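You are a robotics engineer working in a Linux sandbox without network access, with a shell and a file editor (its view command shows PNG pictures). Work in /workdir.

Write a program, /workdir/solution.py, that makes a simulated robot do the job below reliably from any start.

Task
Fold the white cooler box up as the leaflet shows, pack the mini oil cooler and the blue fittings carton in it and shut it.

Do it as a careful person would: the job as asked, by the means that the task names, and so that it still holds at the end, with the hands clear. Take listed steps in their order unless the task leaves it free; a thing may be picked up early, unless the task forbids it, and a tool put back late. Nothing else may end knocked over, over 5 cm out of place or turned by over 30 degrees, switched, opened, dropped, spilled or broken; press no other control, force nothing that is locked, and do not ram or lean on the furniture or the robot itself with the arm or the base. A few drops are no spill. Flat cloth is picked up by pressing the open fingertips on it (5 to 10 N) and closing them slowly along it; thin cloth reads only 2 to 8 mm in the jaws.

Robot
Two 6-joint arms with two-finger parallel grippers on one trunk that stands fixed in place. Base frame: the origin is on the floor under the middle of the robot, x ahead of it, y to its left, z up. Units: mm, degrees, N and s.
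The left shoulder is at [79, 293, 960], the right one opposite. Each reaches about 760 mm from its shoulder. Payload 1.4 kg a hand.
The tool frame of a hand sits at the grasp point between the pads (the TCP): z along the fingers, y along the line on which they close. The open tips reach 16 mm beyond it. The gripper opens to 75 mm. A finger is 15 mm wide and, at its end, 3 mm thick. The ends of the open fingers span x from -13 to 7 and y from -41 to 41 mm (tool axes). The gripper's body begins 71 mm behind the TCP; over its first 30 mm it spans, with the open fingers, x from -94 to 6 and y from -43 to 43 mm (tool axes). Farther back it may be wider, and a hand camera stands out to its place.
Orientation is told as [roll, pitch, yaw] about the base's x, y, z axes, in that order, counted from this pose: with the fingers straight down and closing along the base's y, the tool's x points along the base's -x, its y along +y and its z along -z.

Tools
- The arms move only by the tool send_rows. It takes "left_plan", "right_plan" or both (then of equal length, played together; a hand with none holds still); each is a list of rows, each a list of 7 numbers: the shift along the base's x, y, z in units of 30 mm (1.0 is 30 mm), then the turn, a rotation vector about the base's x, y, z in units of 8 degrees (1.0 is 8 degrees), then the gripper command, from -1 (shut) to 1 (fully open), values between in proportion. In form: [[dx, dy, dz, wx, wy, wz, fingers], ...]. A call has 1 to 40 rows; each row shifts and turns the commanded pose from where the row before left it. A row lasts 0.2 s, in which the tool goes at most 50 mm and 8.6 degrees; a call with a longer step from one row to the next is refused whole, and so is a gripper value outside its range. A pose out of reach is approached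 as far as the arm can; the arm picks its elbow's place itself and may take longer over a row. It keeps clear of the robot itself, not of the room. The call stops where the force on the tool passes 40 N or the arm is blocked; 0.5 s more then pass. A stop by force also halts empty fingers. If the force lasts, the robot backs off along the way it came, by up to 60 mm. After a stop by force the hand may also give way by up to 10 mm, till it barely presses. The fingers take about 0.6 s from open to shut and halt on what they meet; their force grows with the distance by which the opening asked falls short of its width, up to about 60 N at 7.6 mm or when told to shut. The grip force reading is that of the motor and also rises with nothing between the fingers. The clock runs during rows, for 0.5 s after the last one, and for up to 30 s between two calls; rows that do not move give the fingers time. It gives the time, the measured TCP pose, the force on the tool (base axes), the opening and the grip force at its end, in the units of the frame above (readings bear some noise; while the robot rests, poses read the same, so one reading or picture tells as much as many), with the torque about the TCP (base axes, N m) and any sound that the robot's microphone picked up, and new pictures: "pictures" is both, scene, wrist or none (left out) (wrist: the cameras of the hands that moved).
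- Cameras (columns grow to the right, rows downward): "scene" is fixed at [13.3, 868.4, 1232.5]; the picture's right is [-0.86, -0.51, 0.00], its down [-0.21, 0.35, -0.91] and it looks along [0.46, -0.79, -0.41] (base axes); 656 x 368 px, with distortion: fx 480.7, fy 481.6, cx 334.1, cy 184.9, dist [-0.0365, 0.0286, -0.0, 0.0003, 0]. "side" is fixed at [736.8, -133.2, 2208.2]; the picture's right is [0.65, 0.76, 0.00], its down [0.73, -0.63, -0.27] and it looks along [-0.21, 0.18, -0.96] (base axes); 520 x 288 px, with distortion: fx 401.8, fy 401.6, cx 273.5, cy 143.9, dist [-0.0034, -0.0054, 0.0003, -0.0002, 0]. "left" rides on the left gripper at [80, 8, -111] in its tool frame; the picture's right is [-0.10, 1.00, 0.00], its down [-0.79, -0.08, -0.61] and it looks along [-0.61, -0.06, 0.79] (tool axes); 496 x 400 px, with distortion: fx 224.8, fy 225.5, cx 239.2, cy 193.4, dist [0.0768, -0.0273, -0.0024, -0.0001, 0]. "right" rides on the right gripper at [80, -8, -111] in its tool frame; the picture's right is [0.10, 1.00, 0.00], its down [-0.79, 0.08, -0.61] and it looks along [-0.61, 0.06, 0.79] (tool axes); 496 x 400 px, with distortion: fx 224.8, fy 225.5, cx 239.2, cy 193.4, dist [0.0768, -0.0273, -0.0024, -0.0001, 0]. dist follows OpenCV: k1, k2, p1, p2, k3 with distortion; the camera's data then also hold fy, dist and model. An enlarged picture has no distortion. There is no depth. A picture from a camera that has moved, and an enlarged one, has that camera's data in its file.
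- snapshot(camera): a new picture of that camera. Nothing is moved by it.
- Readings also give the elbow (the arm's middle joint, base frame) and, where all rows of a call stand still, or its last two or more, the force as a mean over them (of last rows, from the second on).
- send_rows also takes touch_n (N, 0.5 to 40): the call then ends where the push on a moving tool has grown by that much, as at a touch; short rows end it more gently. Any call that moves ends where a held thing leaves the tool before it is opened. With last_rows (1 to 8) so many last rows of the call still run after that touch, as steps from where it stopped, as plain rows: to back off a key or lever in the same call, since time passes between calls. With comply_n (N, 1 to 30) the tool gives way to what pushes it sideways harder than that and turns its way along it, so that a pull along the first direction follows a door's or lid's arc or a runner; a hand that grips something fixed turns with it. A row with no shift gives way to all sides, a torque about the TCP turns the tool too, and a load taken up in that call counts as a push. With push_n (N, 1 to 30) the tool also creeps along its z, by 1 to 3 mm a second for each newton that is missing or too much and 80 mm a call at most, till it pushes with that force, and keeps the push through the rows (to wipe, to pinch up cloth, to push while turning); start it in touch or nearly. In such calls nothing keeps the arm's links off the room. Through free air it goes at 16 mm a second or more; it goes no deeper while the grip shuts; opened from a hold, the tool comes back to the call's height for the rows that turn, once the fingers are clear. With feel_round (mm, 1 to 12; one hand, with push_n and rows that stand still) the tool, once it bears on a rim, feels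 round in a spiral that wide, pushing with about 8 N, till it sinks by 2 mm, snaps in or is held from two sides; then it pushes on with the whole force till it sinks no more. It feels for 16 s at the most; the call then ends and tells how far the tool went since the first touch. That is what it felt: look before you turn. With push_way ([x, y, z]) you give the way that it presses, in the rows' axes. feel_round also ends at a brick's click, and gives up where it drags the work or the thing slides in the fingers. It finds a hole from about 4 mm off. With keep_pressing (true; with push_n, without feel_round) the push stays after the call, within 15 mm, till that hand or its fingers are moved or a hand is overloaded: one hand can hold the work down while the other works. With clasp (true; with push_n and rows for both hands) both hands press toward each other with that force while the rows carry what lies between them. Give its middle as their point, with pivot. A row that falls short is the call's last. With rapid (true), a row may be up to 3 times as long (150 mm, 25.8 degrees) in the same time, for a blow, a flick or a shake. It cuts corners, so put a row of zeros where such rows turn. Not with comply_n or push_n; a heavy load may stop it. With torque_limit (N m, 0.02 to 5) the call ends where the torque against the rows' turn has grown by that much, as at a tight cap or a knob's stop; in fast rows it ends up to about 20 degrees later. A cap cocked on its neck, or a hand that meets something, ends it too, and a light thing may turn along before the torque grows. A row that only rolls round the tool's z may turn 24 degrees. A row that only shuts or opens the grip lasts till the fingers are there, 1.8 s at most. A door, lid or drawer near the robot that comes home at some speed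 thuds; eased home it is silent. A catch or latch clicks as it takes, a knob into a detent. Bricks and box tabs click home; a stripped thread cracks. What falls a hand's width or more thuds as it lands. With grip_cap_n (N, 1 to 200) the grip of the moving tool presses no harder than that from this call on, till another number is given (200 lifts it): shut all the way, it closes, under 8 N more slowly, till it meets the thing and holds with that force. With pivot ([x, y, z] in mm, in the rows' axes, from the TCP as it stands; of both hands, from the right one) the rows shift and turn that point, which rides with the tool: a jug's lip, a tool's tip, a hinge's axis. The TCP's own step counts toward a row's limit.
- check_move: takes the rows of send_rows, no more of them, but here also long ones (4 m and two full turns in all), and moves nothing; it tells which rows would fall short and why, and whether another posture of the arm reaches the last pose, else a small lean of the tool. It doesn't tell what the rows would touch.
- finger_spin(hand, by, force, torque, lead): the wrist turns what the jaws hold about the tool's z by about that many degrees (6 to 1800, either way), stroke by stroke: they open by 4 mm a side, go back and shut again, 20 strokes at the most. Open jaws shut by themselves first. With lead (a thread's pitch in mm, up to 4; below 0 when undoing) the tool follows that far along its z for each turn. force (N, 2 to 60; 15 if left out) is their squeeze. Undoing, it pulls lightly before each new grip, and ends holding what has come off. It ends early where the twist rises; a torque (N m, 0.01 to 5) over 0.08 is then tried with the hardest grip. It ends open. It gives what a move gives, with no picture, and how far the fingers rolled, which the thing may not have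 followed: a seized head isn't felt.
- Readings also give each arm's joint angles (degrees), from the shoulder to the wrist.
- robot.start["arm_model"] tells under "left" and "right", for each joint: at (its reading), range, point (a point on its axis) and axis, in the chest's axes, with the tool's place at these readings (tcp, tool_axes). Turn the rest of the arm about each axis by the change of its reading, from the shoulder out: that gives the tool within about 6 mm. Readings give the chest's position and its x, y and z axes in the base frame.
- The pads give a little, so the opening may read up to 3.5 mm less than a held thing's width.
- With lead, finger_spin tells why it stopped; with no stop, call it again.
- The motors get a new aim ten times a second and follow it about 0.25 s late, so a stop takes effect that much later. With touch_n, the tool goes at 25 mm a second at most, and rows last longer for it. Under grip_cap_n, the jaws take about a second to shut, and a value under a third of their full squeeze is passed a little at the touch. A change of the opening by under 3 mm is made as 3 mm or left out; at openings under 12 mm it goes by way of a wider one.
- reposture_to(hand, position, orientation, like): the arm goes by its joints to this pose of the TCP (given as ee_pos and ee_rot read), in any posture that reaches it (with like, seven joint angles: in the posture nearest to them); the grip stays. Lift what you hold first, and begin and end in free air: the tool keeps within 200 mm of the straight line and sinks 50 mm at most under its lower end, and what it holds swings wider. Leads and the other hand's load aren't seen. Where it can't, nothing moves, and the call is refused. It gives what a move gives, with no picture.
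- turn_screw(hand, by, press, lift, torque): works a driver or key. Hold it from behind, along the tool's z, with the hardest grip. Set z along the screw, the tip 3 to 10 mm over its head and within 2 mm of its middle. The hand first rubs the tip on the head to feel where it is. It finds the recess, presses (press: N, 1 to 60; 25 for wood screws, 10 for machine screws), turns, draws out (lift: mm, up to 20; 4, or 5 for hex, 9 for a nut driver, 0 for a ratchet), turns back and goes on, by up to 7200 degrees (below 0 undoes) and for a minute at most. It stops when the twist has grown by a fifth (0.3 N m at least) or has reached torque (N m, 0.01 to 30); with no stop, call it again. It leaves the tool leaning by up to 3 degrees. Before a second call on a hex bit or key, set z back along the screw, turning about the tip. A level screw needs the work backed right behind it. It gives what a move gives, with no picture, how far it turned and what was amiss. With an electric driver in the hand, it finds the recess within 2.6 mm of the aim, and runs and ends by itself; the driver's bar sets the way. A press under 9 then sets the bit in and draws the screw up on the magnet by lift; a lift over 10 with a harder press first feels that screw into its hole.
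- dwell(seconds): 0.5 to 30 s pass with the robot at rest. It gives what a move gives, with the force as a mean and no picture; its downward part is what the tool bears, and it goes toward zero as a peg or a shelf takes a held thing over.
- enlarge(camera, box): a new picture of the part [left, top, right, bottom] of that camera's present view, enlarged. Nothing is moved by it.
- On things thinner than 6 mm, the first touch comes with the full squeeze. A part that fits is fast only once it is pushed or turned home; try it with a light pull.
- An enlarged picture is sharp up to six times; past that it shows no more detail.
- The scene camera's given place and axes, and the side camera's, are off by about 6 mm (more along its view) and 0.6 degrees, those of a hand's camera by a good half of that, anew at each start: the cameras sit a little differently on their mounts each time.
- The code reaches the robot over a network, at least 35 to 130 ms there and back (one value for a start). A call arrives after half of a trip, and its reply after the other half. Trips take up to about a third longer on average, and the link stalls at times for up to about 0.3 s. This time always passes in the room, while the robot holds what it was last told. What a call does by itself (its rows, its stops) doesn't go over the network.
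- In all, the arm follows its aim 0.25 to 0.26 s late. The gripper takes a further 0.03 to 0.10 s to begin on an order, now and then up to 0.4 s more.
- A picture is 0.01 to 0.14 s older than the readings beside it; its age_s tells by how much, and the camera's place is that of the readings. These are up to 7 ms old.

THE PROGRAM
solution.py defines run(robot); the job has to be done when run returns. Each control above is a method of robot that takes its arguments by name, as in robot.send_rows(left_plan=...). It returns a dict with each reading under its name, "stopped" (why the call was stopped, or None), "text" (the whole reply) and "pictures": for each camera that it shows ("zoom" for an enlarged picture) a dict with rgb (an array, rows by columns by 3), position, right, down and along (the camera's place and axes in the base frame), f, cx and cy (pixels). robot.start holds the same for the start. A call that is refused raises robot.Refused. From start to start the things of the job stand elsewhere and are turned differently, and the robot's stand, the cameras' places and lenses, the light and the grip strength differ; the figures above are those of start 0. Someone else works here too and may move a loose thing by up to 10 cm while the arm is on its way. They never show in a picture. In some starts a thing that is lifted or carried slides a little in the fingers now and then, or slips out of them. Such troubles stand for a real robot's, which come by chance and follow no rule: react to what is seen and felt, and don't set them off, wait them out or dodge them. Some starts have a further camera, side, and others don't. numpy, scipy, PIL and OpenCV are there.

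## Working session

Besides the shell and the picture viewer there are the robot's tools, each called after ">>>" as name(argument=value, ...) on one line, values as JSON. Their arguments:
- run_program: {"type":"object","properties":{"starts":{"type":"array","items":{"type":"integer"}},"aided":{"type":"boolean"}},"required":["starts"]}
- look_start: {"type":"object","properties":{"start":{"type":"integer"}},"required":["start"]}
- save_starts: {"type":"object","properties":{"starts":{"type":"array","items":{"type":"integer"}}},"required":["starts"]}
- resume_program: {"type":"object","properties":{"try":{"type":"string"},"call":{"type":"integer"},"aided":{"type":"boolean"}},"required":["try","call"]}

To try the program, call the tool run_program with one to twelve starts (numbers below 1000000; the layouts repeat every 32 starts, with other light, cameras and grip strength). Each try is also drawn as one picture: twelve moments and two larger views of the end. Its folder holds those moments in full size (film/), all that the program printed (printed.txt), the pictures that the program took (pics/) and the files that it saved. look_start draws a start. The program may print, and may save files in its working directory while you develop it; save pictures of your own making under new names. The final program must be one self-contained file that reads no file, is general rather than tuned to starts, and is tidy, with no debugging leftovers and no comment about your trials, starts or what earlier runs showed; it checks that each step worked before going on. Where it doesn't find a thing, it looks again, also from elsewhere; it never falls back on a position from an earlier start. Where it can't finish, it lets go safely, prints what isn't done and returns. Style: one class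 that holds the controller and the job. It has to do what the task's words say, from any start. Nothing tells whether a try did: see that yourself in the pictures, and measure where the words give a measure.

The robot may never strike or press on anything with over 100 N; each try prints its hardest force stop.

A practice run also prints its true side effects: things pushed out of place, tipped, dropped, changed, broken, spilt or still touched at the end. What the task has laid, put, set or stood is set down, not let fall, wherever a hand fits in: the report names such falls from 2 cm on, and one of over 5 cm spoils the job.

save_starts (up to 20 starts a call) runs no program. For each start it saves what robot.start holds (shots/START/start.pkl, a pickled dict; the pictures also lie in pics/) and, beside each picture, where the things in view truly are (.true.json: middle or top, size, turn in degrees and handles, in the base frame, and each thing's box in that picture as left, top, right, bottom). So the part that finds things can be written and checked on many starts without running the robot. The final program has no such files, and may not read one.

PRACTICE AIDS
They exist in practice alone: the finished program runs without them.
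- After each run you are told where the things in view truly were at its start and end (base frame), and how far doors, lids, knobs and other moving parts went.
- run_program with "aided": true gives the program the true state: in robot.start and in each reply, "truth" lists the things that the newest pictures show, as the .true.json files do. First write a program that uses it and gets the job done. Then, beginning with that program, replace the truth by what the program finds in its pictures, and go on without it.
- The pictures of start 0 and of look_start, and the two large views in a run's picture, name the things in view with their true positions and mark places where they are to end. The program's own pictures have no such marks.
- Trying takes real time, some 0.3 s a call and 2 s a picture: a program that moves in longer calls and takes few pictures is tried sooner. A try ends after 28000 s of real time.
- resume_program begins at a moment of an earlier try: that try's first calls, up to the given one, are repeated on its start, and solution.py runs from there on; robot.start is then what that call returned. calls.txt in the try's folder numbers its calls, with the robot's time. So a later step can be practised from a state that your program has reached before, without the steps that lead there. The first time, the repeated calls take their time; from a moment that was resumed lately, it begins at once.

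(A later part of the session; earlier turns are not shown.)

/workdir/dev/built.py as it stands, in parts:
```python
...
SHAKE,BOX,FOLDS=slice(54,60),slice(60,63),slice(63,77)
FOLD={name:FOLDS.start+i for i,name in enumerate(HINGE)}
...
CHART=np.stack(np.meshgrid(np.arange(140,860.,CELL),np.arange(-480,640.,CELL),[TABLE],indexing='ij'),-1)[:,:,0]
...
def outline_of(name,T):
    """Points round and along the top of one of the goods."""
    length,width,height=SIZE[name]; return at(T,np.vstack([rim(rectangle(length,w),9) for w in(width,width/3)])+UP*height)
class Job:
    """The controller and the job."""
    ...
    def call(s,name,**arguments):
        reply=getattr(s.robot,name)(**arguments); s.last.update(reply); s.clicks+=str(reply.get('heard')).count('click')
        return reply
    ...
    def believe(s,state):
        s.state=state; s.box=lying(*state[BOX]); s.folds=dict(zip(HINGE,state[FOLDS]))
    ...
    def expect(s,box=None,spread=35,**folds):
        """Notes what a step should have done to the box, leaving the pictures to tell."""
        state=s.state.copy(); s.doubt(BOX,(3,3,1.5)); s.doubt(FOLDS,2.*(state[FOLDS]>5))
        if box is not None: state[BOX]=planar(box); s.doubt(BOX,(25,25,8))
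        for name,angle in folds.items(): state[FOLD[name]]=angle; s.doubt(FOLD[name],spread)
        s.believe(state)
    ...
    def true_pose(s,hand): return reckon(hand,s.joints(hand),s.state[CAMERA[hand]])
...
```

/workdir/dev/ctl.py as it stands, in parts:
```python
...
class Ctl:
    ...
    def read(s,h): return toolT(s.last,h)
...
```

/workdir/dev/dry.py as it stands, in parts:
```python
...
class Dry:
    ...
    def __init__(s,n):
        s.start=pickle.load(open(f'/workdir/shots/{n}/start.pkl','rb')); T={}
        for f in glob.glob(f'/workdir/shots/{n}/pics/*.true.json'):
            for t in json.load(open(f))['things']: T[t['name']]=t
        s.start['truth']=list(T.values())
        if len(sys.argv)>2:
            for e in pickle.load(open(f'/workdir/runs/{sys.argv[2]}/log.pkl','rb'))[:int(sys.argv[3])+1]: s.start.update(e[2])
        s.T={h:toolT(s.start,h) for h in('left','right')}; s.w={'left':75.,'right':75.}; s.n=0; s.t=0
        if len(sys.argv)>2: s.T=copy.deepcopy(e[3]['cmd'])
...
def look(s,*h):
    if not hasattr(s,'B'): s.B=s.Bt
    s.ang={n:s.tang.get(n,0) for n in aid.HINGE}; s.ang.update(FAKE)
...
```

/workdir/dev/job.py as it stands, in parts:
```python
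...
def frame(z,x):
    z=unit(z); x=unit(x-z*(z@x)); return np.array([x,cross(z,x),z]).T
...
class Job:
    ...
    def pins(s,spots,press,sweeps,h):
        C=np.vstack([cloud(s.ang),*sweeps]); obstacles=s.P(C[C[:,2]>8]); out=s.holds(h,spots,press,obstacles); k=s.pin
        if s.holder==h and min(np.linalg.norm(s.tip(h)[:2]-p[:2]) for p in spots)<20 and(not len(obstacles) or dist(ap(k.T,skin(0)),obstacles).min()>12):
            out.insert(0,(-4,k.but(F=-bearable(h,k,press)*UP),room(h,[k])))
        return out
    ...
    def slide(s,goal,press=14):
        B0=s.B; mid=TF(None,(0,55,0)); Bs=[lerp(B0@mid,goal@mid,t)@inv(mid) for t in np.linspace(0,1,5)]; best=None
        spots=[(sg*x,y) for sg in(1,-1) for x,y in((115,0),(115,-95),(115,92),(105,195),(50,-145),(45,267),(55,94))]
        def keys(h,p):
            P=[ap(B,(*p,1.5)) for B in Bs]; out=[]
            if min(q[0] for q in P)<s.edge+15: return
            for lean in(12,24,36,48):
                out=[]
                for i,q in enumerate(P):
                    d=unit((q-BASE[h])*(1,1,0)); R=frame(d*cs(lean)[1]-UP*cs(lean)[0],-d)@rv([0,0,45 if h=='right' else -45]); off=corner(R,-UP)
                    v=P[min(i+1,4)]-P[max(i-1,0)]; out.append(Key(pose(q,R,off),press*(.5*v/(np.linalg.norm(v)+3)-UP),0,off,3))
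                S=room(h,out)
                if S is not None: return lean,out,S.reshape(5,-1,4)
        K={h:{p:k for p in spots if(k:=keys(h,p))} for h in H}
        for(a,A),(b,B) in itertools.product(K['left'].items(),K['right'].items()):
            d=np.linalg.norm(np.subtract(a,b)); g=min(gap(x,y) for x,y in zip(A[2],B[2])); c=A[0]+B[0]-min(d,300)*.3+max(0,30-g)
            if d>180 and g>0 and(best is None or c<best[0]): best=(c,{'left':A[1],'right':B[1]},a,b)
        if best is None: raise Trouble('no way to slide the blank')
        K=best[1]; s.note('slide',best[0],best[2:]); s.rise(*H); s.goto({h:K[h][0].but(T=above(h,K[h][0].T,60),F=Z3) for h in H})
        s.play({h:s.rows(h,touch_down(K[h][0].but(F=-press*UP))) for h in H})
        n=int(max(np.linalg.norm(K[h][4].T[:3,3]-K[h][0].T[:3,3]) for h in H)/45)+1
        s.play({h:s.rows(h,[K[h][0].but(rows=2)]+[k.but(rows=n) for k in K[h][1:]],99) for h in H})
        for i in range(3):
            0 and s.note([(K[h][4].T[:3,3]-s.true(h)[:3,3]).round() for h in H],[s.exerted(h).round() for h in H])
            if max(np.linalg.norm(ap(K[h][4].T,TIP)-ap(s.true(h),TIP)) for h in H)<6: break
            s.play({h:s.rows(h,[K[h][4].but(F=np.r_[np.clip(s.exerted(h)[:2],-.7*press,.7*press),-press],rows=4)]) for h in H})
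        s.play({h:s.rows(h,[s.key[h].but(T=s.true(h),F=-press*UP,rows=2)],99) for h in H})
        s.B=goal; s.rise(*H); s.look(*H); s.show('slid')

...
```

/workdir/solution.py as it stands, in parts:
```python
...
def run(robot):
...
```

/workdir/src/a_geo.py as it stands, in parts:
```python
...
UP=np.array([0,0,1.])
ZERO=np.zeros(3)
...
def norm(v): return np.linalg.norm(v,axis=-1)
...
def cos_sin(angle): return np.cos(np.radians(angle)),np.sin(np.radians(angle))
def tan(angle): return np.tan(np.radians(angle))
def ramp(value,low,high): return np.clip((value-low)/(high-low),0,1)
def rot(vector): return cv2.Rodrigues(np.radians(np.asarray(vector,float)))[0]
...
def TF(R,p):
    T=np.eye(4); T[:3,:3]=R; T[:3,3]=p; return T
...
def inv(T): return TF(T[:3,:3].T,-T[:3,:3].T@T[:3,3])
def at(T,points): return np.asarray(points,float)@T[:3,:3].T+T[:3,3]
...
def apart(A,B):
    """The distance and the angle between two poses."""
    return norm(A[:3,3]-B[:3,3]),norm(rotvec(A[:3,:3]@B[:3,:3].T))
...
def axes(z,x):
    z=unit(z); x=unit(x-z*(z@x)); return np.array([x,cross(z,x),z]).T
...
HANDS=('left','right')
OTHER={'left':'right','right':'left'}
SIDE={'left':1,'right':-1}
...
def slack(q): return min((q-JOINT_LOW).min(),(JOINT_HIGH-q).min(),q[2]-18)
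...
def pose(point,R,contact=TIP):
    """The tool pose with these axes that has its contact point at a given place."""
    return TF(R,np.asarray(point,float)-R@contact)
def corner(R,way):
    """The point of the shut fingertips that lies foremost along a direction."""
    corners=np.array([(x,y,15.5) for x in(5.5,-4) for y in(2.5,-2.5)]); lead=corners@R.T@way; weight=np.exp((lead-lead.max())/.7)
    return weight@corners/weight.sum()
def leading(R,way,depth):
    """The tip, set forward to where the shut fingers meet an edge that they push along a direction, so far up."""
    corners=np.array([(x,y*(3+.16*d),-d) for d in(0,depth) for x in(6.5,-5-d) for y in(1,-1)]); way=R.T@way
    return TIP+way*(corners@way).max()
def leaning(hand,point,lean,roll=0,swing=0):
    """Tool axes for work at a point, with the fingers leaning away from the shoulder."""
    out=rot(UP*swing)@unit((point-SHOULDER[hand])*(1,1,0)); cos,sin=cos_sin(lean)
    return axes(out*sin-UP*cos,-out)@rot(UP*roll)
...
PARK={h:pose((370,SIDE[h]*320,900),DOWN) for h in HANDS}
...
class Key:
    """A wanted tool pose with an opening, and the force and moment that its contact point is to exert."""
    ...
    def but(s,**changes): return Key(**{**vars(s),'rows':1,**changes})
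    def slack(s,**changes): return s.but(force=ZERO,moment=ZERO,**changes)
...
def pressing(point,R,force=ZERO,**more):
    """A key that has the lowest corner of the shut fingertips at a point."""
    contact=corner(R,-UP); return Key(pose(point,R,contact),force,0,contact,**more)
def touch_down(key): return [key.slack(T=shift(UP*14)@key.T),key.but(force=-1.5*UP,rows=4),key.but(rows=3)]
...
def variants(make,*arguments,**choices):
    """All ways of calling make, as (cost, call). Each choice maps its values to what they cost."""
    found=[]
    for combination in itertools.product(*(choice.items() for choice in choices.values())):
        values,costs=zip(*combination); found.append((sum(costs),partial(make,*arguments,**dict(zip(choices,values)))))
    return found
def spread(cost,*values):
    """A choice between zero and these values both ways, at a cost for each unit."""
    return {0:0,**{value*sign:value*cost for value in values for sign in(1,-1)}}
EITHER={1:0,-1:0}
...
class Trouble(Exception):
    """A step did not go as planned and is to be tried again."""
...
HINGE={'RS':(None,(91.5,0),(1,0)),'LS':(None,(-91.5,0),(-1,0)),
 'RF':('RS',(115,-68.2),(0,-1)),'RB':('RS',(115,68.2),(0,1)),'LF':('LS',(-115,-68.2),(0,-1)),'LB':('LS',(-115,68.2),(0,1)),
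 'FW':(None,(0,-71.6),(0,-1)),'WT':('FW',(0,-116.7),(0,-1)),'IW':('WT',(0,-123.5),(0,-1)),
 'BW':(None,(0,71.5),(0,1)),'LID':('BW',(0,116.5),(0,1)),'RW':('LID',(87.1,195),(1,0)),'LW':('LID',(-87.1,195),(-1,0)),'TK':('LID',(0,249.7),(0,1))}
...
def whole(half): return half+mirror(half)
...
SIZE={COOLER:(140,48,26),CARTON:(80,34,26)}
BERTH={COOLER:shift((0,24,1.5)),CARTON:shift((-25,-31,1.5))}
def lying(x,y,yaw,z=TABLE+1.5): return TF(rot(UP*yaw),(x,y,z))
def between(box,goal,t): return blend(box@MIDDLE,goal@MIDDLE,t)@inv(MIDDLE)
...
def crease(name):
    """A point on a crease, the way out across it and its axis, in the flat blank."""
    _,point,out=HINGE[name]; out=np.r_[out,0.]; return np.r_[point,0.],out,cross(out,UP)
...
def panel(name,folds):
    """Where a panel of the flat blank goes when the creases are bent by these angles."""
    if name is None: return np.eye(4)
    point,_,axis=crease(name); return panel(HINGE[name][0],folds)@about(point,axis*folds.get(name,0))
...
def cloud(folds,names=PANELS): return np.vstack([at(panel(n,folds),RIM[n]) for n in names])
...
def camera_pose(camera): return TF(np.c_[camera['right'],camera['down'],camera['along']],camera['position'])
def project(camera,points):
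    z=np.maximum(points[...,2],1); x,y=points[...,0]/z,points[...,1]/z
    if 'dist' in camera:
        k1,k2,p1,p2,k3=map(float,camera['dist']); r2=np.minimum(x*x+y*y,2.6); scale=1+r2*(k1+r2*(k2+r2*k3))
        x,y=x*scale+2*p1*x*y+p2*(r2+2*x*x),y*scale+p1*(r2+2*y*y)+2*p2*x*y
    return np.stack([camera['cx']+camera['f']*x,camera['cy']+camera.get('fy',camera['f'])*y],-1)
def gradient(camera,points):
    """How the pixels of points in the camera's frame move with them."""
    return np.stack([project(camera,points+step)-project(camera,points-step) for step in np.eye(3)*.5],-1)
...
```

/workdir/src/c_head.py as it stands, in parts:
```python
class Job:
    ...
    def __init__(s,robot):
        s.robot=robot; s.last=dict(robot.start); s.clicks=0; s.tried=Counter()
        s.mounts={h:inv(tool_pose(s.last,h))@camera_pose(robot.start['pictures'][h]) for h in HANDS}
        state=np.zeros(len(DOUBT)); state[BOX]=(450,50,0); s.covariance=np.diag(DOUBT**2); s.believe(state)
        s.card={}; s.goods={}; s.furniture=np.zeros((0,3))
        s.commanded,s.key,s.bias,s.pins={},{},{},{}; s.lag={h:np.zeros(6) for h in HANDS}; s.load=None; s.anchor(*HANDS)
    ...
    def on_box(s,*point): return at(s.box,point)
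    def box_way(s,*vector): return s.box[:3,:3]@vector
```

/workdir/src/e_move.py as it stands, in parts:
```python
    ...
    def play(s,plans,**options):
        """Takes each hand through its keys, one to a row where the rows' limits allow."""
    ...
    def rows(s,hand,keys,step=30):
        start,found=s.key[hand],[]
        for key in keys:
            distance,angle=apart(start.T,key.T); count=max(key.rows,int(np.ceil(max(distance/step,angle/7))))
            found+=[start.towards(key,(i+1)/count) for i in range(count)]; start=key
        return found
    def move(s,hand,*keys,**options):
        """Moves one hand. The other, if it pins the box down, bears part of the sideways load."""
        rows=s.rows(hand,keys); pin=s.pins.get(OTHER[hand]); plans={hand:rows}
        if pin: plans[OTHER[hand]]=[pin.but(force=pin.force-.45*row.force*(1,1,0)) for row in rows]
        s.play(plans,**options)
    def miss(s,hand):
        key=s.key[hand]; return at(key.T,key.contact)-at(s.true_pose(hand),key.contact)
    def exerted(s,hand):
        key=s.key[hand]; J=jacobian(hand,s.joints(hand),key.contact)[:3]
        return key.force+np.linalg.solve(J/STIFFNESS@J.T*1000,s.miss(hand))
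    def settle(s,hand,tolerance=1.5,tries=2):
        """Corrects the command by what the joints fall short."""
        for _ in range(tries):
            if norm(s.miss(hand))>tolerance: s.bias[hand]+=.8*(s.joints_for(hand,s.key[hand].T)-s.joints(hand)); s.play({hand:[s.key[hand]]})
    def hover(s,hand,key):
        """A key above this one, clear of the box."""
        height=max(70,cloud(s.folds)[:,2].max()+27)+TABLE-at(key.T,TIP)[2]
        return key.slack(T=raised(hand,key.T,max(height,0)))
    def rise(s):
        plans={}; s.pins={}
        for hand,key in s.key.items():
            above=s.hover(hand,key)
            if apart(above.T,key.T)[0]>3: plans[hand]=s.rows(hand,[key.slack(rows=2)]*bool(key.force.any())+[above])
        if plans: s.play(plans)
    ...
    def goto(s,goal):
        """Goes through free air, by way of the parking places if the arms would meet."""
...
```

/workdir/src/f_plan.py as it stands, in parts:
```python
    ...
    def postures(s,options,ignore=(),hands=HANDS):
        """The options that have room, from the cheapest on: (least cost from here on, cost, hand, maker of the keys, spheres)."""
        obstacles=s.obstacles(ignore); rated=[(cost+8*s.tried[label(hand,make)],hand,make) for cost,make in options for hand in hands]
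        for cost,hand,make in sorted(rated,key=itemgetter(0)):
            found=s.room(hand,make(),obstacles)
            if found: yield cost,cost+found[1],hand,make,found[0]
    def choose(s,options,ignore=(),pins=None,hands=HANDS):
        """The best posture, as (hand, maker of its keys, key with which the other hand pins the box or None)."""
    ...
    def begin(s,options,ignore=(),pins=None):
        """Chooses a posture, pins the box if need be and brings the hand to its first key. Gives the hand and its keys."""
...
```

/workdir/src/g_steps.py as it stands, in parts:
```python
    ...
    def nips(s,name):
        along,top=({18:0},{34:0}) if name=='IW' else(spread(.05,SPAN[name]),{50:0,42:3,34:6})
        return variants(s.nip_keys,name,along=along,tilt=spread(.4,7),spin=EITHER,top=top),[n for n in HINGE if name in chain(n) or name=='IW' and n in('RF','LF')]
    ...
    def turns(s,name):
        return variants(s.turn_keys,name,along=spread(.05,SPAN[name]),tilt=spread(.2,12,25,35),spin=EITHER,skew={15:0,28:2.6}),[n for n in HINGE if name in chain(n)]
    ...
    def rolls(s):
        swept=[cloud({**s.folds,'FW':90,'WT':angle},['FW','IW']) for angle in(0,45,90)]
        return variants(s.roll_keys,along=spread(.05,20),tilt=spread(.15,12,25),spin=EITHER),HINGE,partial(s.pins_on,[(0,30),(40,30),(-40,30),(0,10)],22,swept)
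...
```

```bash
cd /workdir; cat >> src/g_steps.py <<'E'
    def slides(s,hand,goal,press=14):
        """For each spot of the flat blank by which a hand can slide it to a goal: (cost, spot, keys, spheres)."""
        obstacles=s.obstacles()
        for spot in whole([(115,0),(115,-95),(115,92),(105,195),(50,-145),(45,267),(55,94)]):
            points=np.array([at(between(s.box,goal,t),(*spot,1.5)) for t in np.linspace(0,1,5)])
            for lean in(12,24,36,48):
                keys=[pressing(point,leaning(hand,point,lean,-45*SIDE[hand]),press*(.5*way/(norm(way)+1.5)-UP),rows=3) for point,way in zip(points,np.gradient(points,axis=0))]
                room=s.room(hand,keys,obstacles)
                if room: yield lean+8*s.tried[hand,spot],spot,keys,room[0]; break
    def slide_plan(s,goal):
        best=(np.inf,)
        for pair in itertools.product(*(s.slides(hand,goal) for hand in HANDS)):
            costs,spots,keys,taken=zip(*pair); span=norm(np.subtract(*spots)); distance=min(map(gap,*taken)); cost=sum(costs)-min(span,300)*.3+max(0,30-distance)
            if span>180 and distance>0 and cost<best[0]: best=(cost,spots,dict(zip(HANDS,keys)))
        if len(best)==1: raise Trouble('no way to slide the blank')
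        return best[1:]
    def slide(s,goal):
        """Both hands press on the flat blank and slide it."""
        def both(keys,step=30): s.play({hand:s.rows(hand,keys(hand),step) for hand in HANDS})
        _,keys=s.slide_plan(goal); was=s.box; s.rise(); s.goto({h:s.hover(h,keys[h][0]) for h in HANDS}); s.check(*HANDS)
        if apart(s.box,was)[0]>14: raise Trouble('the blank has moved')
        down=keys['left'][0].force[2]*UP; count=1+int(max(apart(path[0].T,path[-1].T)[0] for path in keys.values())/45); s.expect(goal)
        both(lambda h:touch_down(keys[h][0].but(force=down))); both(lambda h:[keys[h][0].but(rows=2)]+[key.but(rows=count) for key in keys[h][1:]],99)
        for _ in range(3):
            if max(norm(s.miss(h)) for h in HANDS)>6: both(lambda h:[keys[h][-1].but(force=np.clip(s.exerted(h),-10,10)*(1,1,0)+down,rows=4)])
        both(lambda h:[s.key[h].but(T=s.true_pose(h),force=down,rows=2)],99)
    def shift_keys(s,name,goal,tilt,spin,end,play):
        """One of the goods is taken by its long sides and set down at a goal, either way round."""
        start,width=s.goods[name],SIZE[name][1]; goal=goal@TF(rot(UP*end),ZERO); grasp=pose(UP*9,axes((tan(tilt),0,-1),(spin,0,0)))
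        def key(T,z,width,**more): return Key(shift(UP*z)@T@grasp,width=width,**more)
        hold=partial(key,width=width,shut=True)
        return [key(start,36,width+play),key(start,0,width+play,rows=4),hold(start,0,rows=5),hold(start,70,rows=3),hold(goal,70),hold(goal,54),
                hold(goal,4,rows=5),hold(goal,0,force=-2*UP,rows=3),key(goal,0,width+6,rows=2),key(goal,50,width+6,rows=4)]
    def shifts(s,name,goal):
        return variants(s.shift_keys,name,goal,tilt=spread(.2,12,24,36),spin=EITHER,end={0:0,180:0},play={24:0,10:15}),[name,*filter(s.packed,SIZE)]
    def shift(s,name,goal):
        hand,keys=s.begin(*s.shifts(name,goal)); s.move(hand,keys[1]); s.move(hand,keys[2],grip_cap_n=25)
        if not 20<s.width(hand)<SIZE[name][1]+5: raise Trouble('the %s is not in the fingers'%name)
        s.load=hand; s.move(hand,keys[3]); s.goto({hand:keys[4]}); s.goods[name]=goal; s.move(hand,keys[5]); s.settle(hand)
        s.move(hand,*keys[6:8]); s.load=None; s.move(hand,*keys[8:],grip_cap_n=200)
    def lift_keys(s,name,along,tilt,spin,share):
        """The lid is raised by one of its standing flaps; the hand turns by a share of the lid's angle."""
        point,out,axis=crease(name); start,top=s.folds['BW'],68; frame=lambda angle:s.box@panel(name,{**s.folds,'BW':angle}); R=frame(start)[:3,:3]@axes(-out+axis*tan(tilt),spin*axis)
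        def key(angle,width,depth=16,pull=0,**more):
            cos,sin=cos_sin(angle)
            return Key(pose(at(frame(angle),point+out*(36.5-depth)+axis*along),rot(s.box_way(share*(angle-start),0,0))@R),s.box_way(0,-sin,cos)*pull,width,**more)
        grip=partial(key,width=3,shut=True); rest=.6*top-8
        return [key(start,26,-14),key(start,26,rows=3),grip(start,rows=5),*(grip(angle,pull=2,rows=2) for angle in np.linspace(start,top,5)[1:]),
                grip(rest,rows=3),key(rest,22,rows=2),key(rest,22,-14)]
    def lifts(s):
        options=variants(s.lift_keys,'TK',along=spread(.05,35),tilt=spread(.15,15,30),spin=EITHER,share={.72:0})
        for name,way in(('RW',1),('LW',-1)): options+=variants(s.lift_keys,name,along={0:0},tilt={0:0,-15*way:1.5},spin=EITHER,share={.15:.7,.4:2})
        spots=[at(inv(s.box)@s.goods[name],(x*SIZE[name][0],0,26)) for x in(0,.25,-.25) for name in SIZE]
        return options,HINGE,partial(s.pins_on,spots,16,[cloud({**s.folds,'BW':70},['LID','TK','RW','LW'])])
    def lift(s):
        hand,keys=s.begin(*s.lifts()); s.expect(BW=26); s.move(hand,keys[1]); s.move(hand,*keys[2:7],grip_cap_n=20); s.call('dwell',seconds=3); s.move(hand,*keys[7:],grip_cap_n=200)
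    def slant(s,lean,tilt,spin):
        """Tool axes that close across the box, with the fingers leaning towards its back."""
        cos,sin=cos_sin(lean); return axes(s.box_way(tan(tilt),sin,-cos),s.box_way(spin,0,0))
    def wall_pins(s,hand):
        """The ways for a hand to press on the front wall, from the best on."""
        def make(along,tilt,lean,spin): return pressing(s.on_box(along,-68.5,47),s.slant(lean,tilt,spin),s.box_way(0,4,-15))
        options=variants(make,along=spread(.1,25),tilt=spread(.15,15,28),lean={40:0,30:3},spin=EITHER)
        return [(cost,make(),taken) for cost,_,_,make,taken in s.postures(options,HINGE,[hand])]
    def push_keys(s,along,tilt,spin,lean):
        """The shut fingers go under the lid's end and push it up and over."""
        start=s.folds['BW']+s.folds['LID']; cos,sin=cos_sin(lean); R=axes(s.box_way(tan(tilt),-sin,-cos),s.box_way(0,1,0))@rot(UP*spin)
        def key(angle,force,back=0,up=0,rows=2):
            wall=min(90,angle-s.folds['LID']*ramp(angle,150,start)); T=s.box@panel('LID',{'BW':wall,'LID':angle-wall})
            if angle<90-lean:
                way=s.box_way(0,-cos,sin); contact=leading(R,way,25)-25*UP; point=at(T,(along,250,0)); force=s.box_way(0,-force,0)/cos_sin(angle)[1]
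            else:
                way=T[:3,2]; contact=corner(R,way); point=at(T,(along,np.interp(angle,(70,105),(226,200)),-1.5)); force=way*force
            return Key(pose(point-way*back+UP*up,R,contact),force,0,contact,rows)
        return [key(start,0,45,24),key(start,0,10,rows=3),*(key(angle,1.6 if angle<95 else 2.5) for angle in np.linspace(start+4,150,8))]
    def pushes(s):
        return variants(s.push_keys,along=spread(.1,30),tilt=spread(.15,15,30),spin={90:0,-90:0,180:0},lean={32:0,40:2.4}),HINGE,s.wall_pins
    def tuck_keys(s,along,tilt,spin):
        """One fingertip bends the tuck flap and draws it down behind the front wall; the other keeps the lid down and presses it home."""
        rest,radius=s.folds['TK'],24
        def span(outer,inner,force,on_lid=False,**more):
            _,y,z=(inner-outer)@s.box[:3,:3]; width=np.hypot(y,z)-1.5; R=s.slant(np.degrees(np.arctan2(z,y)),tilt,spin); side=np.sign(R[:,1]@(inner-outer))
            contact=np.array([corner(R,-UP)[0],side*(width/2+1.5 if on_lid else -width/2),16])
            return Key(pose(inner if on_lid else outer,R,contact),force,width,contact,**more)
        def bend(angle,flap,play=None,up=0,**more):
            wall=90 if play is None else 87; folds={'BW':wall,'LID':angle-wall,'TK':flap}; T=s.box@panel('TK',folds); cos,sin=cos_sin(flap)
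            normal=120*ramp(flap,rest,98)/radius; force=T[:3,2]*normal+T[:3,1]*(230-normal*(radius+133*cos))/133/sin; outer=at(T,(along,249.7+radius,-1.5))+UP*up
            return span(outer,outer+s.box_way(0,46,36) if play is None else at(s.box@panel('LID',folds),(along,206,-1.5-play)),force*(up==0),**more)
        def home(angle,y,z,press,up=0,**more):
            return span(s.on_box(along,y,z+up),at(s.box@panel('LID',{'BW':89,'LID':angle-89}),(along,206,-1.5))+UP*up,-press*UP,True,**more)
        return [bend(150,rest,up=25),bend(150,rest,up=8),bend(152,rest+8,rows=4),bend(153,80,8,rows=6),bend(154,93,4,rows=3),bend(157,104,2,rows=3),bend(163,107,1,rows=3),
                bend(170,103,0,rows=4),home(173,-67,56,3,rows=4),home(180.5,-72,54,5,rows=4),home(180.5,-72,54,11,rows=3),home(180.5,-72,54,0,45,rows=8)]
    def tucks(s): return variants(s.tuck_keys,along=spread(.1,20),tilt=spread(.15,12,24),spin=EITHER),[*HINGE,*SIZE]
    def stop_keys(s,along,tilt,spin):
        """The shut fingers stand on the table behind the back wall."""
        def key(y,z,press=0,rows=1): return pressing(s.on_box(along,y,z),s.slant(-32,tilt,spin),-press*UP,rows=rows)
        return [key(92,120),key(92,80),key(88,5,rows=2),key(75,3,rows=3),key(75,-1.5,2,2),key(75,-1.5,16,3)]
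    def stops(s): return variants(s.stop_keys,along=spread(.1,20),tilt=spread(.15,15,28),spin=EITHER),[*HINGE,*SIZE]
    def shut(s):
        """One hand pushes the lid over, hands it on to the other and then backs the box while that one tucks it in."""
        pusher,keys=s.begin(*s.pushes()); tucker=OTHER[pusher]; s.move(pusher,*keys[1:]); s.expect(spread=5,BW=90,LID=60)
        tuck,stop=s.choose(*s.tucks(),hands=[tucker])[1],s.choose(*s.stops(),hands=[pusher])[1]; pin=s.pins.pop(tucker).slack(rows=2)
        s.move(tucker,pin,pin.but(T=pin.T@shift((0,0,-75)),rows=3),tuck()[0]); s.check(tucker)
        if s.folds['LID']<45: raise Trouble('the lid did not come over')
        s.move(tucker,tuck()[1]); s.settle(tucker); s.move(tucker,tuck()[2]); behind=stop()
        s.move(pusher,keys[-1].slack(T=shift(UP*25)@keys[-1].T,rows=4),*behind[:3]); s.settle(pusher); s.move(pusher,*behind[3:])
        keys=tuck(); s.move(tucker,keys[3]); s.expect(spread=6,BW=86,LID=67,TK=76); was=s.box; s.look(tucker); keys=[key.but(T=s.box@inv(was)@key.T,rows=key.rows) for key in keys]
        for key in keys[4:7]: s.move(tucker,key); s.settle(tucker,1.5,3)
        s.move(tucker,*keys[7:9]); s.move(pusher,behind[4].slack(rows=2),*behind[2::-1]); s.goto({pusher:Key(PARK[pusher])})
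        s.move(tucker,*keys[9:11]); s.call('dwell',seconds=8); s.move(tucker,keys[11]); s.expect(spread=4,BW=88,LID=93,TK=86)
E
cat > src/h_job.py <<'E'

    def packed(s,name):
        """Whether one of the goods lies within the walls, with room for the lid's flaps round it."""
        outline=outline_of(name,inv(s.box)@s.goods[name])
        return bool((abs(outline[:,:2]-(0,3))<(80,56)).all())
E
sed -i "s/^BERTH=.*/BERTH={COOLER:shift((0,25,1.5)),CARTON:shift((-25,-28,1.5))}/" src/a_geo.py
cat > dev/map4.py <<'E'
import sys,pickle,time; sys.path.insert(0,'/workdir/dev'); import build
from built import *
from multiprocessing import Pool
START=pickle.load(open('/workdir/shots/10/start.pkl','rb'))
def job(x,y,yaw,**folds):
    s=Job(SimpleNamespace(start=START)); st=s.state.copy(); st[BOX]=(x,y,yaw)
    for n,a in folds.items(): st[FOLD[n]]=a
    s.believe(st); s.edges=np.array([0,-999.]); s.goods={n:s.box@BERTH[n] if 'FW' in folds else lying(0,900,0) for n in SIZE}; return s
def tr(s,*a,**k):
    try: h,m,p=s.choose(*a,**k)
    except Trouble: return '-'
    c=[c for c,mm in a[0] if mm is m][0]+s.room(h,m(),[])[1]
    return h[0].upper() if c<9 else h[0] if c<25 else '2'
UPS=dict(RS=85,LS=85); EARS=dict(UPS,RF=87,LF=87,RB=87,LB=87); ROLLED=dict(EARS,RS=90,LS=90,FW=90,WT=80,IW=100); WINGS=dict(ROLLED,RW=93,LW=93)
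def sides(a):
    o=''
    for n in('RS','LS'): s=job(*a); o+=tr(s,*s.nips(n)); s=job(*a,**{n:20}); o+=tr(s,*s.turns(n))
    return o
def ears(a):
    o=''; f=dict(UPS)
    for n in('RF','LF','LB','RB'): s=job(*a,**f); o+=tr(s,*s.ears(n)); f[n]=87
    s=job(*a,**f); o+='.'+tr(s,*s.nips('IW')); s=job(*a,**f,IW=20); return o+tr(s,*s.rolls())
def wings(a):
    o=''
    for n in('RW','LW','TK'): s=job(*a,**ROLLED); o+=tr(s,*s.nips(n)); s=job(*a,**ROLLED,**{n:20}); o+=tr(s,*s.turns(n))
    return o
def lid(a):
    s=job(*a,**WINGS); o=tr(s,*s.nips('TK')); s=job(*a,**WINGS,TK=20); o+=tr(s,*s.turns('TK')); s=job(*a,**WINGS,TK=52); o+='.'+tr(s,*s.lifts())
    s=job(*a,**WINGS,TK=52,BW=26,LID=4); p=tr(s,*s.pushes()); h='left' if p in'Ll' else 'right'
    return o+p+tr(s,*s.tucks(),hands=[OTHER[h]])+tr(s,*s.stops(),hands=[h])
if __name__=='__main__':
    f=eval(sys.argv[1]); X,Y,W=map(eval,sys.argv[2:5])
    with Pool(2) as p:
        for w in W:
            R=p.map(f,[(x,y,w) for x in X for y in Y]); print('yaw',w,'Y',Y)
            for i,x in enumerate(X): print('  ',x,' '.join(R[i*len(Y):(i+1)*len(Y)]))
E
export OMP_NUM_THREADS=1; time python3 dev/map4.py sides "(350,375,400,425,450)" "(-40,0,40,80,120,160,200,240)" "(-90,-75,-60,-50,-40,-30,-20,0)"
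```

```text
yaw -90 Y (-40, 0, 40, 80, 120, 160, 200, 240)
   350 RRRl LrRl LrLL L-LL L-LL L-LL LlLL LLLL
   375 RRRl LRRL LrLL L-LL L-LL L-LL LlLL LLLL
   400 RRRl lRrL LrLL L-LL L-LL L-LL LLLL LLLL
   425 rRRl rRlL LrlL L-LL L-LL L-LL LLLL LLLL
   450 rR-l rRlL -rlL L-LL L-LL L-LL LLLL LLLL
yaw -75 Y (-40, 0, 40, 80, 120, 160, 200, 240)
   350 RRR- LRR- LRRl LrLl L-LL L-LL L-LL LlLL
   375 RRR- RRR- LRRl LRLl L-LL L-LL L-LL LlLL
   400 RRR- RRR- LRll LRLl LrLL L-LL L-LL L-LL
   425 RRR- RRR- rRll LRlL LrLL L-LL L-LL L-LL
   450 RRR- RRl- rRl- LRlL L-lL L-LL L-LL L-LL
yaw -60 Y (-40, 0, 40, 80, 120, 160, 200, 240)
   350 RRR- RRR- LRR- LRL- LRL- LRLl L-LL L-LL
   375 RRRr RRR- LRR- LRL- LRL- LRLl L-LL L-LL
   400 RRRR RRRR RRR- LRl- LRLl LrLl L-LL L-LL
   425 RRRR RRRR RRR- LRl- LRll LrLl L-LL L-LL
   450 RRRR RRRr RRr- LRl- LRl- Lrll L-LL L-LL
yaw -50 Y (-40, 0, 40, 80, 120, 160, 200, 240)
   350 RRR- RRR- LRR- LRl- LRL- LRL- LRL- L-Ll
   375 RRRR RRR- RRR- LRL- LRL- LRL- LrLl LrLl
   400 RRRR RRRr RRR- LRR- LRL- LRL- LrLl L-LL
   425 RRRR RRRR RRRR RRR- LRl- LRL- LrLl L-LL
   450 RRRR RRRR RRRR RRlr LRl- LRl- LrLl L-Ll
yaw -40 Y (-40, 0, 40, 80, 120, 160, 200, 240)
   350 RRR- RRR- LRR- LRl- LRl- LRL- LRL- L-L-
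   375 RRR- RRR- RRR- LRR- LRL- LRL- LRL- LrL-
   400 RRRR RRRR RRR- RRR- LRL- LRL- LrL- LrLl
   425 RrRR RrRR RrRR RrRr LrL- LrL- LrL- L-L-
   450 R-RR R-RR RrRR -rRR -rl- L-l- L-l- L-Ll
yaw -30 Y (-40, 0, 40, 80, 120, 160, 200, 240)
   350 RrR- RRR- LRR- LRR- LRl- L-L- L-L- L-L-
   375 RrR- RrR- RrR- LrR- LrL- LrL- L-L- L-L-
   400 R-R- R-R- R-R- R-R- L-L- L-L- L-L- L-L-
   425 R-RR R-RR R-Rr --R- --l- L-L- L-L- L-L-
   450 R-RR --RR --rR --rR --l- --l- L-L- L-L-
yaw -20 Y (-40, 0, 40, 80, 120, 160, 200, 240)
   350 R-R- R-R- L-R- L-l- L-l- L-L- L-L- L-L-
   375 R-R- R-R- L-R- L-L- L-L- L-L- L-L- L-L-
   400 R-R- R-R- R-R- L-L- L-L- L-L- L-L- L-L-
   425 R-r- R-r- --r- --l- --l- L-L- L-L- L-L-
   450 --rr --rr --rr --l- --l- --l- l-l- L-L-
yaw 0 Y (-40, 0, 40, 80, 120, 160, 200, 240)
   350 R--- R--- L--- L--- L--- L--- L--- L---
   375 R-R- L-l- L-L- L-L- L-L- L-L- L-L- L-L-
   400 R-r- --r- L-l- L-L- L-L- L-L- L-L- L-L-
   425 R-r- l-r- L-l- L-l- L-l- L-L- L-L- L-L-
   450 --r- --r- --l- L-l- L-l- L-l- L-L- L-L-
real	3m53.701s
user	7m14.788s
sys	0m0.328s
```

```bash
cd /workdir; export OMP_NUM_THREADS=1; cat > /tmp/p.py <<'E'
import sys; sys.path.insert(0,'/workdir/dev')
from map4 import *
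import cProfile,pstats
cProfile.run('print(sides((400,80,-40)),ears((370,55,0)),lid((400,5,6)))','/tmp/prof'); pstats.Stats('/tmp/prof').sort_stats('cumtime').print_stats(22)
E
python3 /tmp/p.py | cut -c1-150 | tail -34
```

```text
Traceback (most recent call last):
  File "/tmp/p.py", line 4, in <module>
    cProfile.run('print(sides((400,80,-40)),ears((370,55,0)),lid((400,5,6)))','/tmp/prof'); pstats.Stats('/tmp/prof').sort_stats('cumtime').print_stats(22)
    ~~~~~~~~~~~~^^^^^^^^^^^^^^^^^^^^^^^^^^^^^^^^^^^^^^^^^^^^^^^^^^^^^^^^^^^^^^^^^^^^^^^^^^
  File "<string>", line 1, in <module>
  File "/workdir/dev/map4.py", line 29, in lid
    s=job(*a,**WINGS,TK=52,BW=26,LID=4); p=tr(s,*s.pushes()); h='left' if p in'Ll' else 'right'
                                           ~~^^^^^^^^^^^^^^^
  File "/workdir/dev/map4.py", line 10, in tr
    try: h,m,p=s.choose(*a,**k)
               ~~~~~~~~^^^^^^^^
  File "/workdir/dev/built.py", line 639, in choose
    for more,pin,beside in pins(OTHER[hand]) if pins else[(0,None,None)]:
                           ~~~~^^^^^^^^^^^^^
  File "/workdir/dev/built.py", line 820, in wall_pins
    return [(cost,make(),taken) for cost,_,_,make,taken in s.postures(options,HINGE,[hand])]
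                                                           ~~~~~~~~~~^^^^^^^^^^^^^^^^^^^^^^
  File "/workdir/dev/built.py", line 633, in postures
    found=s.room(hand,make(),obstacles)
  File "/workdir/dev/built.py", line 618, in room
    for key in keys:
               ^^^^
TypeError: 'Key' object is not iterable
```

```bash
cd /workdir; export OMP_NUM_THREADS=1; python3 - <<'E'
p='/workdir/src/g_steps.py'; t=open(p).read()
t=t.replace("return pressing(s.on_box(along,-68.5,47),s.slant(lean,tilt,spin),s.box_way(0,4,-15))","return [pressing(s.on_box(along,-68.5,47),s.slant(lean,tilt,spin),s.box_way(0,4,-15))]").replace("[(cost,make(),taken) for","[(cost,make()[0],taken) for")
open(p,'w').write(t)
E
python3 /tmp/p.py | cut -c1-150 | tail -34
```

```text
RRR- RRLL.LR LL.LLRL
Fri Dec 25 14:12:43 2026    /tmp/prof

         5770587 function calls (5753711 primitive calls) in 33.155 seconds

   Ordered by: cumulative time
   List reduced from 311 to 22 due to restriction <22>

   ncalls  tottime  percall  cumtime  percall filename:lineno(function)
        1    0.000    0.000   33.155   33.155 {built-in method builtins.exec}
        1    0.000    0.000   33.155   33.155 <string>:1(<module>)
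       16    0.009    0.001   33.090    2.068 /workdir/dev/map4.py:9(tr)
       16    0.061    0.004   32.705    2.044 /workdir/dev/built.py:635(choose)
        1    0.001    0.001   27.170   27.170 /workdir/dev/map4.py:19(ears)
        8    0.282    0.035   24.444    3.055 /workdir/dev/built.py:646(pins_on)
     7638    0.456    0.000   15.446    0.002 /workdir/dev/built.py:615(room)
     8000    0.166    0.000    8.175    0.001 /workdir/dev/built.py:156(bearable)
      100    0.027    0.000    6.093    0.061 /workdir/dev/built.py:629(postures)
     9032    0.209    0.000    5.933    0.001 /workdir/dev/built.py:377(joints_for)
        1    0.000    0.000    4.729    4.729 /workdir/dev/map4.py:27(lid)
    17060    2.888    0.000    4.428    0.000 /workdir/dev/built.py:79(ik)
    13573    0.209    0.000    3.972    0.000 /workdir/dev/built.py:96(strain)
    42054    3.233    0.000    3.659    0.000 /workdir/dev/built.py:72(links)
    12718    0.769    0.000    3.656    0.000 /workdir/dev/built.py:100(spheres)
    13573    0.362    0.000    3.114    0.000 /workdir/dev/built.py:93(jacobian)
     6950    0.121    0.000    3.065    0.000 /workdir/dev/built.py:39(apart)
     6950    0.798    0.000    2.484    0.000 /workdir/dev/built.py:29(rotvec)
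     5753    0.966    0.000    2.239    0.000 /workdir/dev/built.py:111(clearance)
18601/5787    0.180    0.000    2.166    0.000 /workdir/dev/built.py:217(panel)
     8785    0.306    0.000    2.132    0.000 /workdir/dev/built.py:89(weight_torques)
```

```bash
cd /workdir; export OMP_NUM_THREADS=1; python3 - <<'E'
p='/workdir/dev/map4.py'; t=open(p).read()
t=t.replace("def tr(s,*a,**k):\n","import os\ndef tr(s,*a,**k):\n    if not os.environ.get('PINS'): a=a[:2]\n")
open(p,'w').write(t)
E
time python3 dev/map4.py ears "(345,370,395,420)" "(0,50,100,150,200)" "(-90,-70,-50,-30,-15,0,12,25)"
```

```text
yaw -90 Y (0, 50, 100, 150, 200)
   345 LRLR.-- LRlR.-- L22R.-- L22R.-- L222.--
   370 LR22.-- LR22.-- L22R.-- L22r.-- L222.--
   395 LR22.-- Ll22.-- Ll2r.-- L222.-- L222.--
   420 LR22.R- Ll22.L- Ll22.L- L222.L- R222.L-
yaw -70 Y (0, 50, 100, 150, 200)
   345 LRL2.-- LRL2.-- LLLL.-- LlLL.-- L2lL.--
   370 LLL2.-- LRL2.-- LLLl.-- LLLL.-- Ll2l.--
   395 LLL2.L- LLL2.L- LLL2.L- LLLL.L- LL2l.L-
   420 lLL2.L- LLL2.L- LLL-.L- LLl-.L- Ll2l.L-
yaw -50 Y (0, 50, 100, 150, 200)
   345 l2L2.-- L2LL.-- L2LL.-- L2LL.-- L-LL.--
   370 2LL2.L- LLL2.L- LLLL.L- LLLL.L- LLLL.L-
   395 2LL2.LR LLL-.LR LLL-.Lr LLLl.L- LLLL.Ll
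   420 2LL-.LR LLL-.Lr LLL-.L- LLL-.LL LLL-.LL
yaw -30 Y (0, 50, 100, 150, 200)
   345 r2LL.LR L2LL.Lr L2LL.L- L2LL.L- L2LL.L-
   370 2LLL.LR 2LLL.LR LLLL.LR LLLL.LL LLLL.LL
   395 rLL-.LR 2LLl.LR lLLL.LL LLLL.LL LLLL.LL
   420 rLL-.LR 2LL-.LL 2LL-.LL LLLl.LL LLLL.LL
yaw -15 Y (0, 50, 100, 150, 200)
   345 RLLL.RR RLLL.LR LLLL.LR LLLL.LR LLLL.LL
   370 RLLL.RR RLLL.LR LLLL.LR LLLL.LL LLLL.LL
   395 RLLL.RR RLLL.LR 2LLL.LR LLLL.LL LLLL.LL
   420 RLLl.RR RLLL.LR 2LLL.LR lLLL.LL LLLL.LL
yaw 0 Y (0, 50, 100, 150, 200)
   345 RRLL.RR RLLL.LR LLLL.LR LLLL.LR LLLL.LL
   370 RRLL.RR RLLL.LR lLLL.LR LLLL.LR LLLL.LL
   395 RRLL.RR RLLL.RR 2LLL.LR lLLL.LR LLLL.LL
   420 RLLL.RR 2LLL.RR 2LLL.LR -LLL.L- LLLL.LL
yaw 12 Y (0, 50, 100, 150, 200)
   345 RRRL.RR RRRL.RR LRLL.LR LLLL.LR LLLL.LR
   370 RRRL.RR rRRL.RR LRLL.LR LLLL.LR LLLL.L-
   395 RRRL.RR 2RRL.RR -RLL.LR lLLL.LR LLLL.L-
   420 rRRL.RR -RRL.RR -LLL.-R -LLL.LR -LLL.L-
yaw 25 Y (0, 50, 100, 150, 200)
   345 RRRL.RR RRRL.RR 2RRL.LR lRlL.LR LRLL.LR
   370 RRRL.RR rRRL.RR lRRL.LR LRRL.LR LRLL.LR
   395 rRRL.RR -RRL.RR 2RRL.RR LRLL.LR LLLL.L-
   420 -RRL.RR -RRL.RR -RRL.lR -RLL.LR -LLL.L-
real	2m20.354s
user	4m13.560s
sys	0m0.155s
```

```bash
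cd /workdir; export OMP_NUM_THREADS=1; time python3 dev/map4.py lid "(370,395,420,445)" "(-30,10,50,90,130)" "(-12,0,8,16,25)"
```

```text
yaw -12 Y (-30, 10, 50, 90, 130)
   370 LL.LLRL LL.LLRL LL.LLRL LL.LLRL LL.LLRL
   395 LL.LLRL LL.LLRL LL.LLRL LL.LLRL LL.LLRL
   420 LL.LLRL LL.LLRL LL.LLRL LL.LLRL LL.LLrL
   445 LL.LLRL LL.LLRL LL.LLRL LL.LLRL LL.LLrL
yaw 0 Y (-30, 10, 50, 90, 130)
   370 LL.LLRL LL.LLRL LL.LLRL LL.LLRL LL.LLRL
   395 LL.LLRL LL.LLRL LL.LLRL LL.LLRL LL.LLRL
   420 LL.LLRL LL.LLRL LL.LLRL LL.LLRL LL.LLRL
   445 LL.LLRL LL.LLRL LL.LLRL LL.LLRL LL.LL-L
yaw 8 Y (-30, 10, 50, 90, 130)
   370 LL.LLRL LL.LLRL LL.LLRL LL.LLRL LL.LLRL
   395 LL.LLRL LL.LLRL LL.LLRL LL.LLRL LL.LLRL
   420 LL.RLRL LL.LLRL LL.LLRL LL.LLRL LL.LLRL
   445 LL.RLRL LL.LLRL LL.LLRL LL.LLRL LL.LLRL
yaw 16 Y (-30, 10, 50, 90, 130)
   370 LL.LLRL LL.LLRL LL.LLRL LL.LLRL LL.LLRL
   395 LL.LLRL LL.LLRL LL.LLRL LL.LLRL LL.LLRL
   420 LL.RLRL LL.LLRL LL.LLRL LL.LLRL LL.LLRL
   445 LL.RLRL LL.LLRL LL.LLRL LL.LLRL LL.LLRL
yaw 25 Y (-30, 10, 50, 90, 130)
   370 LL.RLRL LL.LLRL LL.LLRL LL.LLRL LL.LLRL
   395 LL.RLRL LL.LLRL LL.LLRL LL.LLRL LL.LLRL
   420 LL.RLRL LL.RLRL LL.LLRL LL.LLRL LL.LLRL
   445 LL.RLRL LL.RLRL LL.LLRL LL.LLRL LL.LLRL
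real	0m32.178s
user	0m59.561s
sys	0m0.199s
```

```bash
cd /workdir; export OMP_NUM_THREADS=1; time python3 dev/map4.py wings "(490,515,540,565)" "(-60,-20,20,60,100,140)" "(35,45,55,65,80)"; time python3 dev/map4.py wings "(310,335,360)" "(-60,-20,20,60,100)" "(-35,-45,-60)"
```

```text
yaw 35 Y (-60, -20, 20, 60, 100, 140)
   490 LlL-lL LlL-LL LlL-LL L-L-LL L-L-LL L-L-LL
   515 LlLLlL LlLLlL L-LLLL L-LLLL L-LlLL L-LlLL
   540 L-LLlL L-LLlL L-LLlL L-LLLL L-LLLL L-LlLL
   565 L-LLlL L-LLlL L-LLlL L-LLlL L-LllL L-LlLL
yaw 45 Y (-60, -20, 20, 60, 100, 140)
   490 LLL-RL LLL-RL LLL-LL LlL-LL LlL-LL L-L-LL
   515 LLLLRL LLLLLL LLLLLL LlLLLL LlLLLL L-LlLL
   540 LLLLRL LLLLlL LlLLlL LlLLLL LlLLLL L-LLLL
   565 LLLLRL LlLLlL LlLLlL LlLLlL L-LLLL L-LLLL
yaw 55 Y (-60, -20, 20, 60, 100, 140)
   490 LLL-Rl LLL-R- LLL-L- LLL-L- LLL-L- LLL-L-
   515 LLL-Rl LLL-Rl LLLLRl LLLLLL LLLLLL LlLLLL
   540 LLLLRL LLLLRL LLLLLL LLLLLL LLLLLL LlLLLL
   565 LLLLRR LLLLrL LLLLlL LLLLLL LLLLLL LlLLLL
yaw 65 Y (-60, -20, 20, 60, 100, 140)
   490 LLL-R- LLL-R- LLL-L- LLL-L- LLL-L- LLL-L-
   515 LLL-R- LLL-R- LLL-R- LLLlL- LLLLL- LLLLL-
   540 LLL-RR LLLLRl LLLLLl LLLLLl LLLLLl LLLLLL
   565 LLLlRR LLLLrR LLLLlR LLLLlR LLLLLL LLLLLL
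yaw 80 Y (-60, -20, 20, 60, 100, 140)
   490 R-L--- LLL--- LLL--- LLL--- LLL--- LLL---
   515 RlL-R- LLL-R- LLL-R- LLL-r- LLLl-- LLLL--
   540 RLLrR- LLL-R- LLL-l- LLL-L- LLLLL- LLLLL-
   565 RLrrrR LLL-rR LLL-lr LLLll- LLLLL- LLLLL-
yaw -35 Y (-60, -20, 20, 60, 100)
   310 --lRLL L-L-LL L-L-LL L-L-LL L-L-Ll
   335 --lRLL L-l-LL L-l-LL L-l-LL L-L-Ll
   360 ---RLL --l-LL L-l-LL L-l-Ll L-l-Ll
yaw -45 Y (-60, -20, 20, 60, 100)
   310 --l-LL L-l-LL L-l-Ll L-l-Ll L-L-Ll
   335 ----LL --l-Ll L-l-Ll L-l-Ll L-l-L-
   360 ----Ll --l-Ll --l-L- l-l-L- l-l-L-
yaw -60 Y (-60, -20, 20, 60, 100)
   310 -R---- -R--L- l-l-L- --l-L- L-llL-
   335 -R---- ------ ------ --l-L- --l-L-
   360 ------ ------ ------ ------ --l---
real	1m51.622s
user	3m32.523s
sys	0m0.180s

real	0m55.824s
user	1m43.917s
sys	0m0.141s
```

```bash
cd /workdir; cat > /tmp/e.py <<'E'
import json,glob,pickle,sys
sys.path.insert(0,'/workdir/dev')
from v1 import *
# table / leaflet / shirt from the start pictures with the true cameras unknown: orthographic mosaic
ims=[]
for n in range(20):
    S=pickle.load(open(f'/workdir/shots/{n}/start.pkl','rb')); P=S['pictures']; name='side' if 'side' in P else 'scene'; c=P[name]
    im=cv2.remap(c['rgb'],project(c,at(inv(camera_pose(c)),CHART)).astype('f4'),None,1)
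    im[::20]=im[::20]*.6; im[:,16::20]=im[:,16::20]*.6; im=cv2.resize(im[::-1,::-1],None,fx=1.6,fy=1.6); cv2.putText(im,str(n),(5,20),0,.7,(255,0,0),2); ims.append(im)
cv2.imwrite('/tmp/m.png',np.vstack([np.hstack(ims[i:i+4]) for i in range(0,20,4)])[...,::-1])
E
python3 /tmp/e.py
```

```text
(no output)
```

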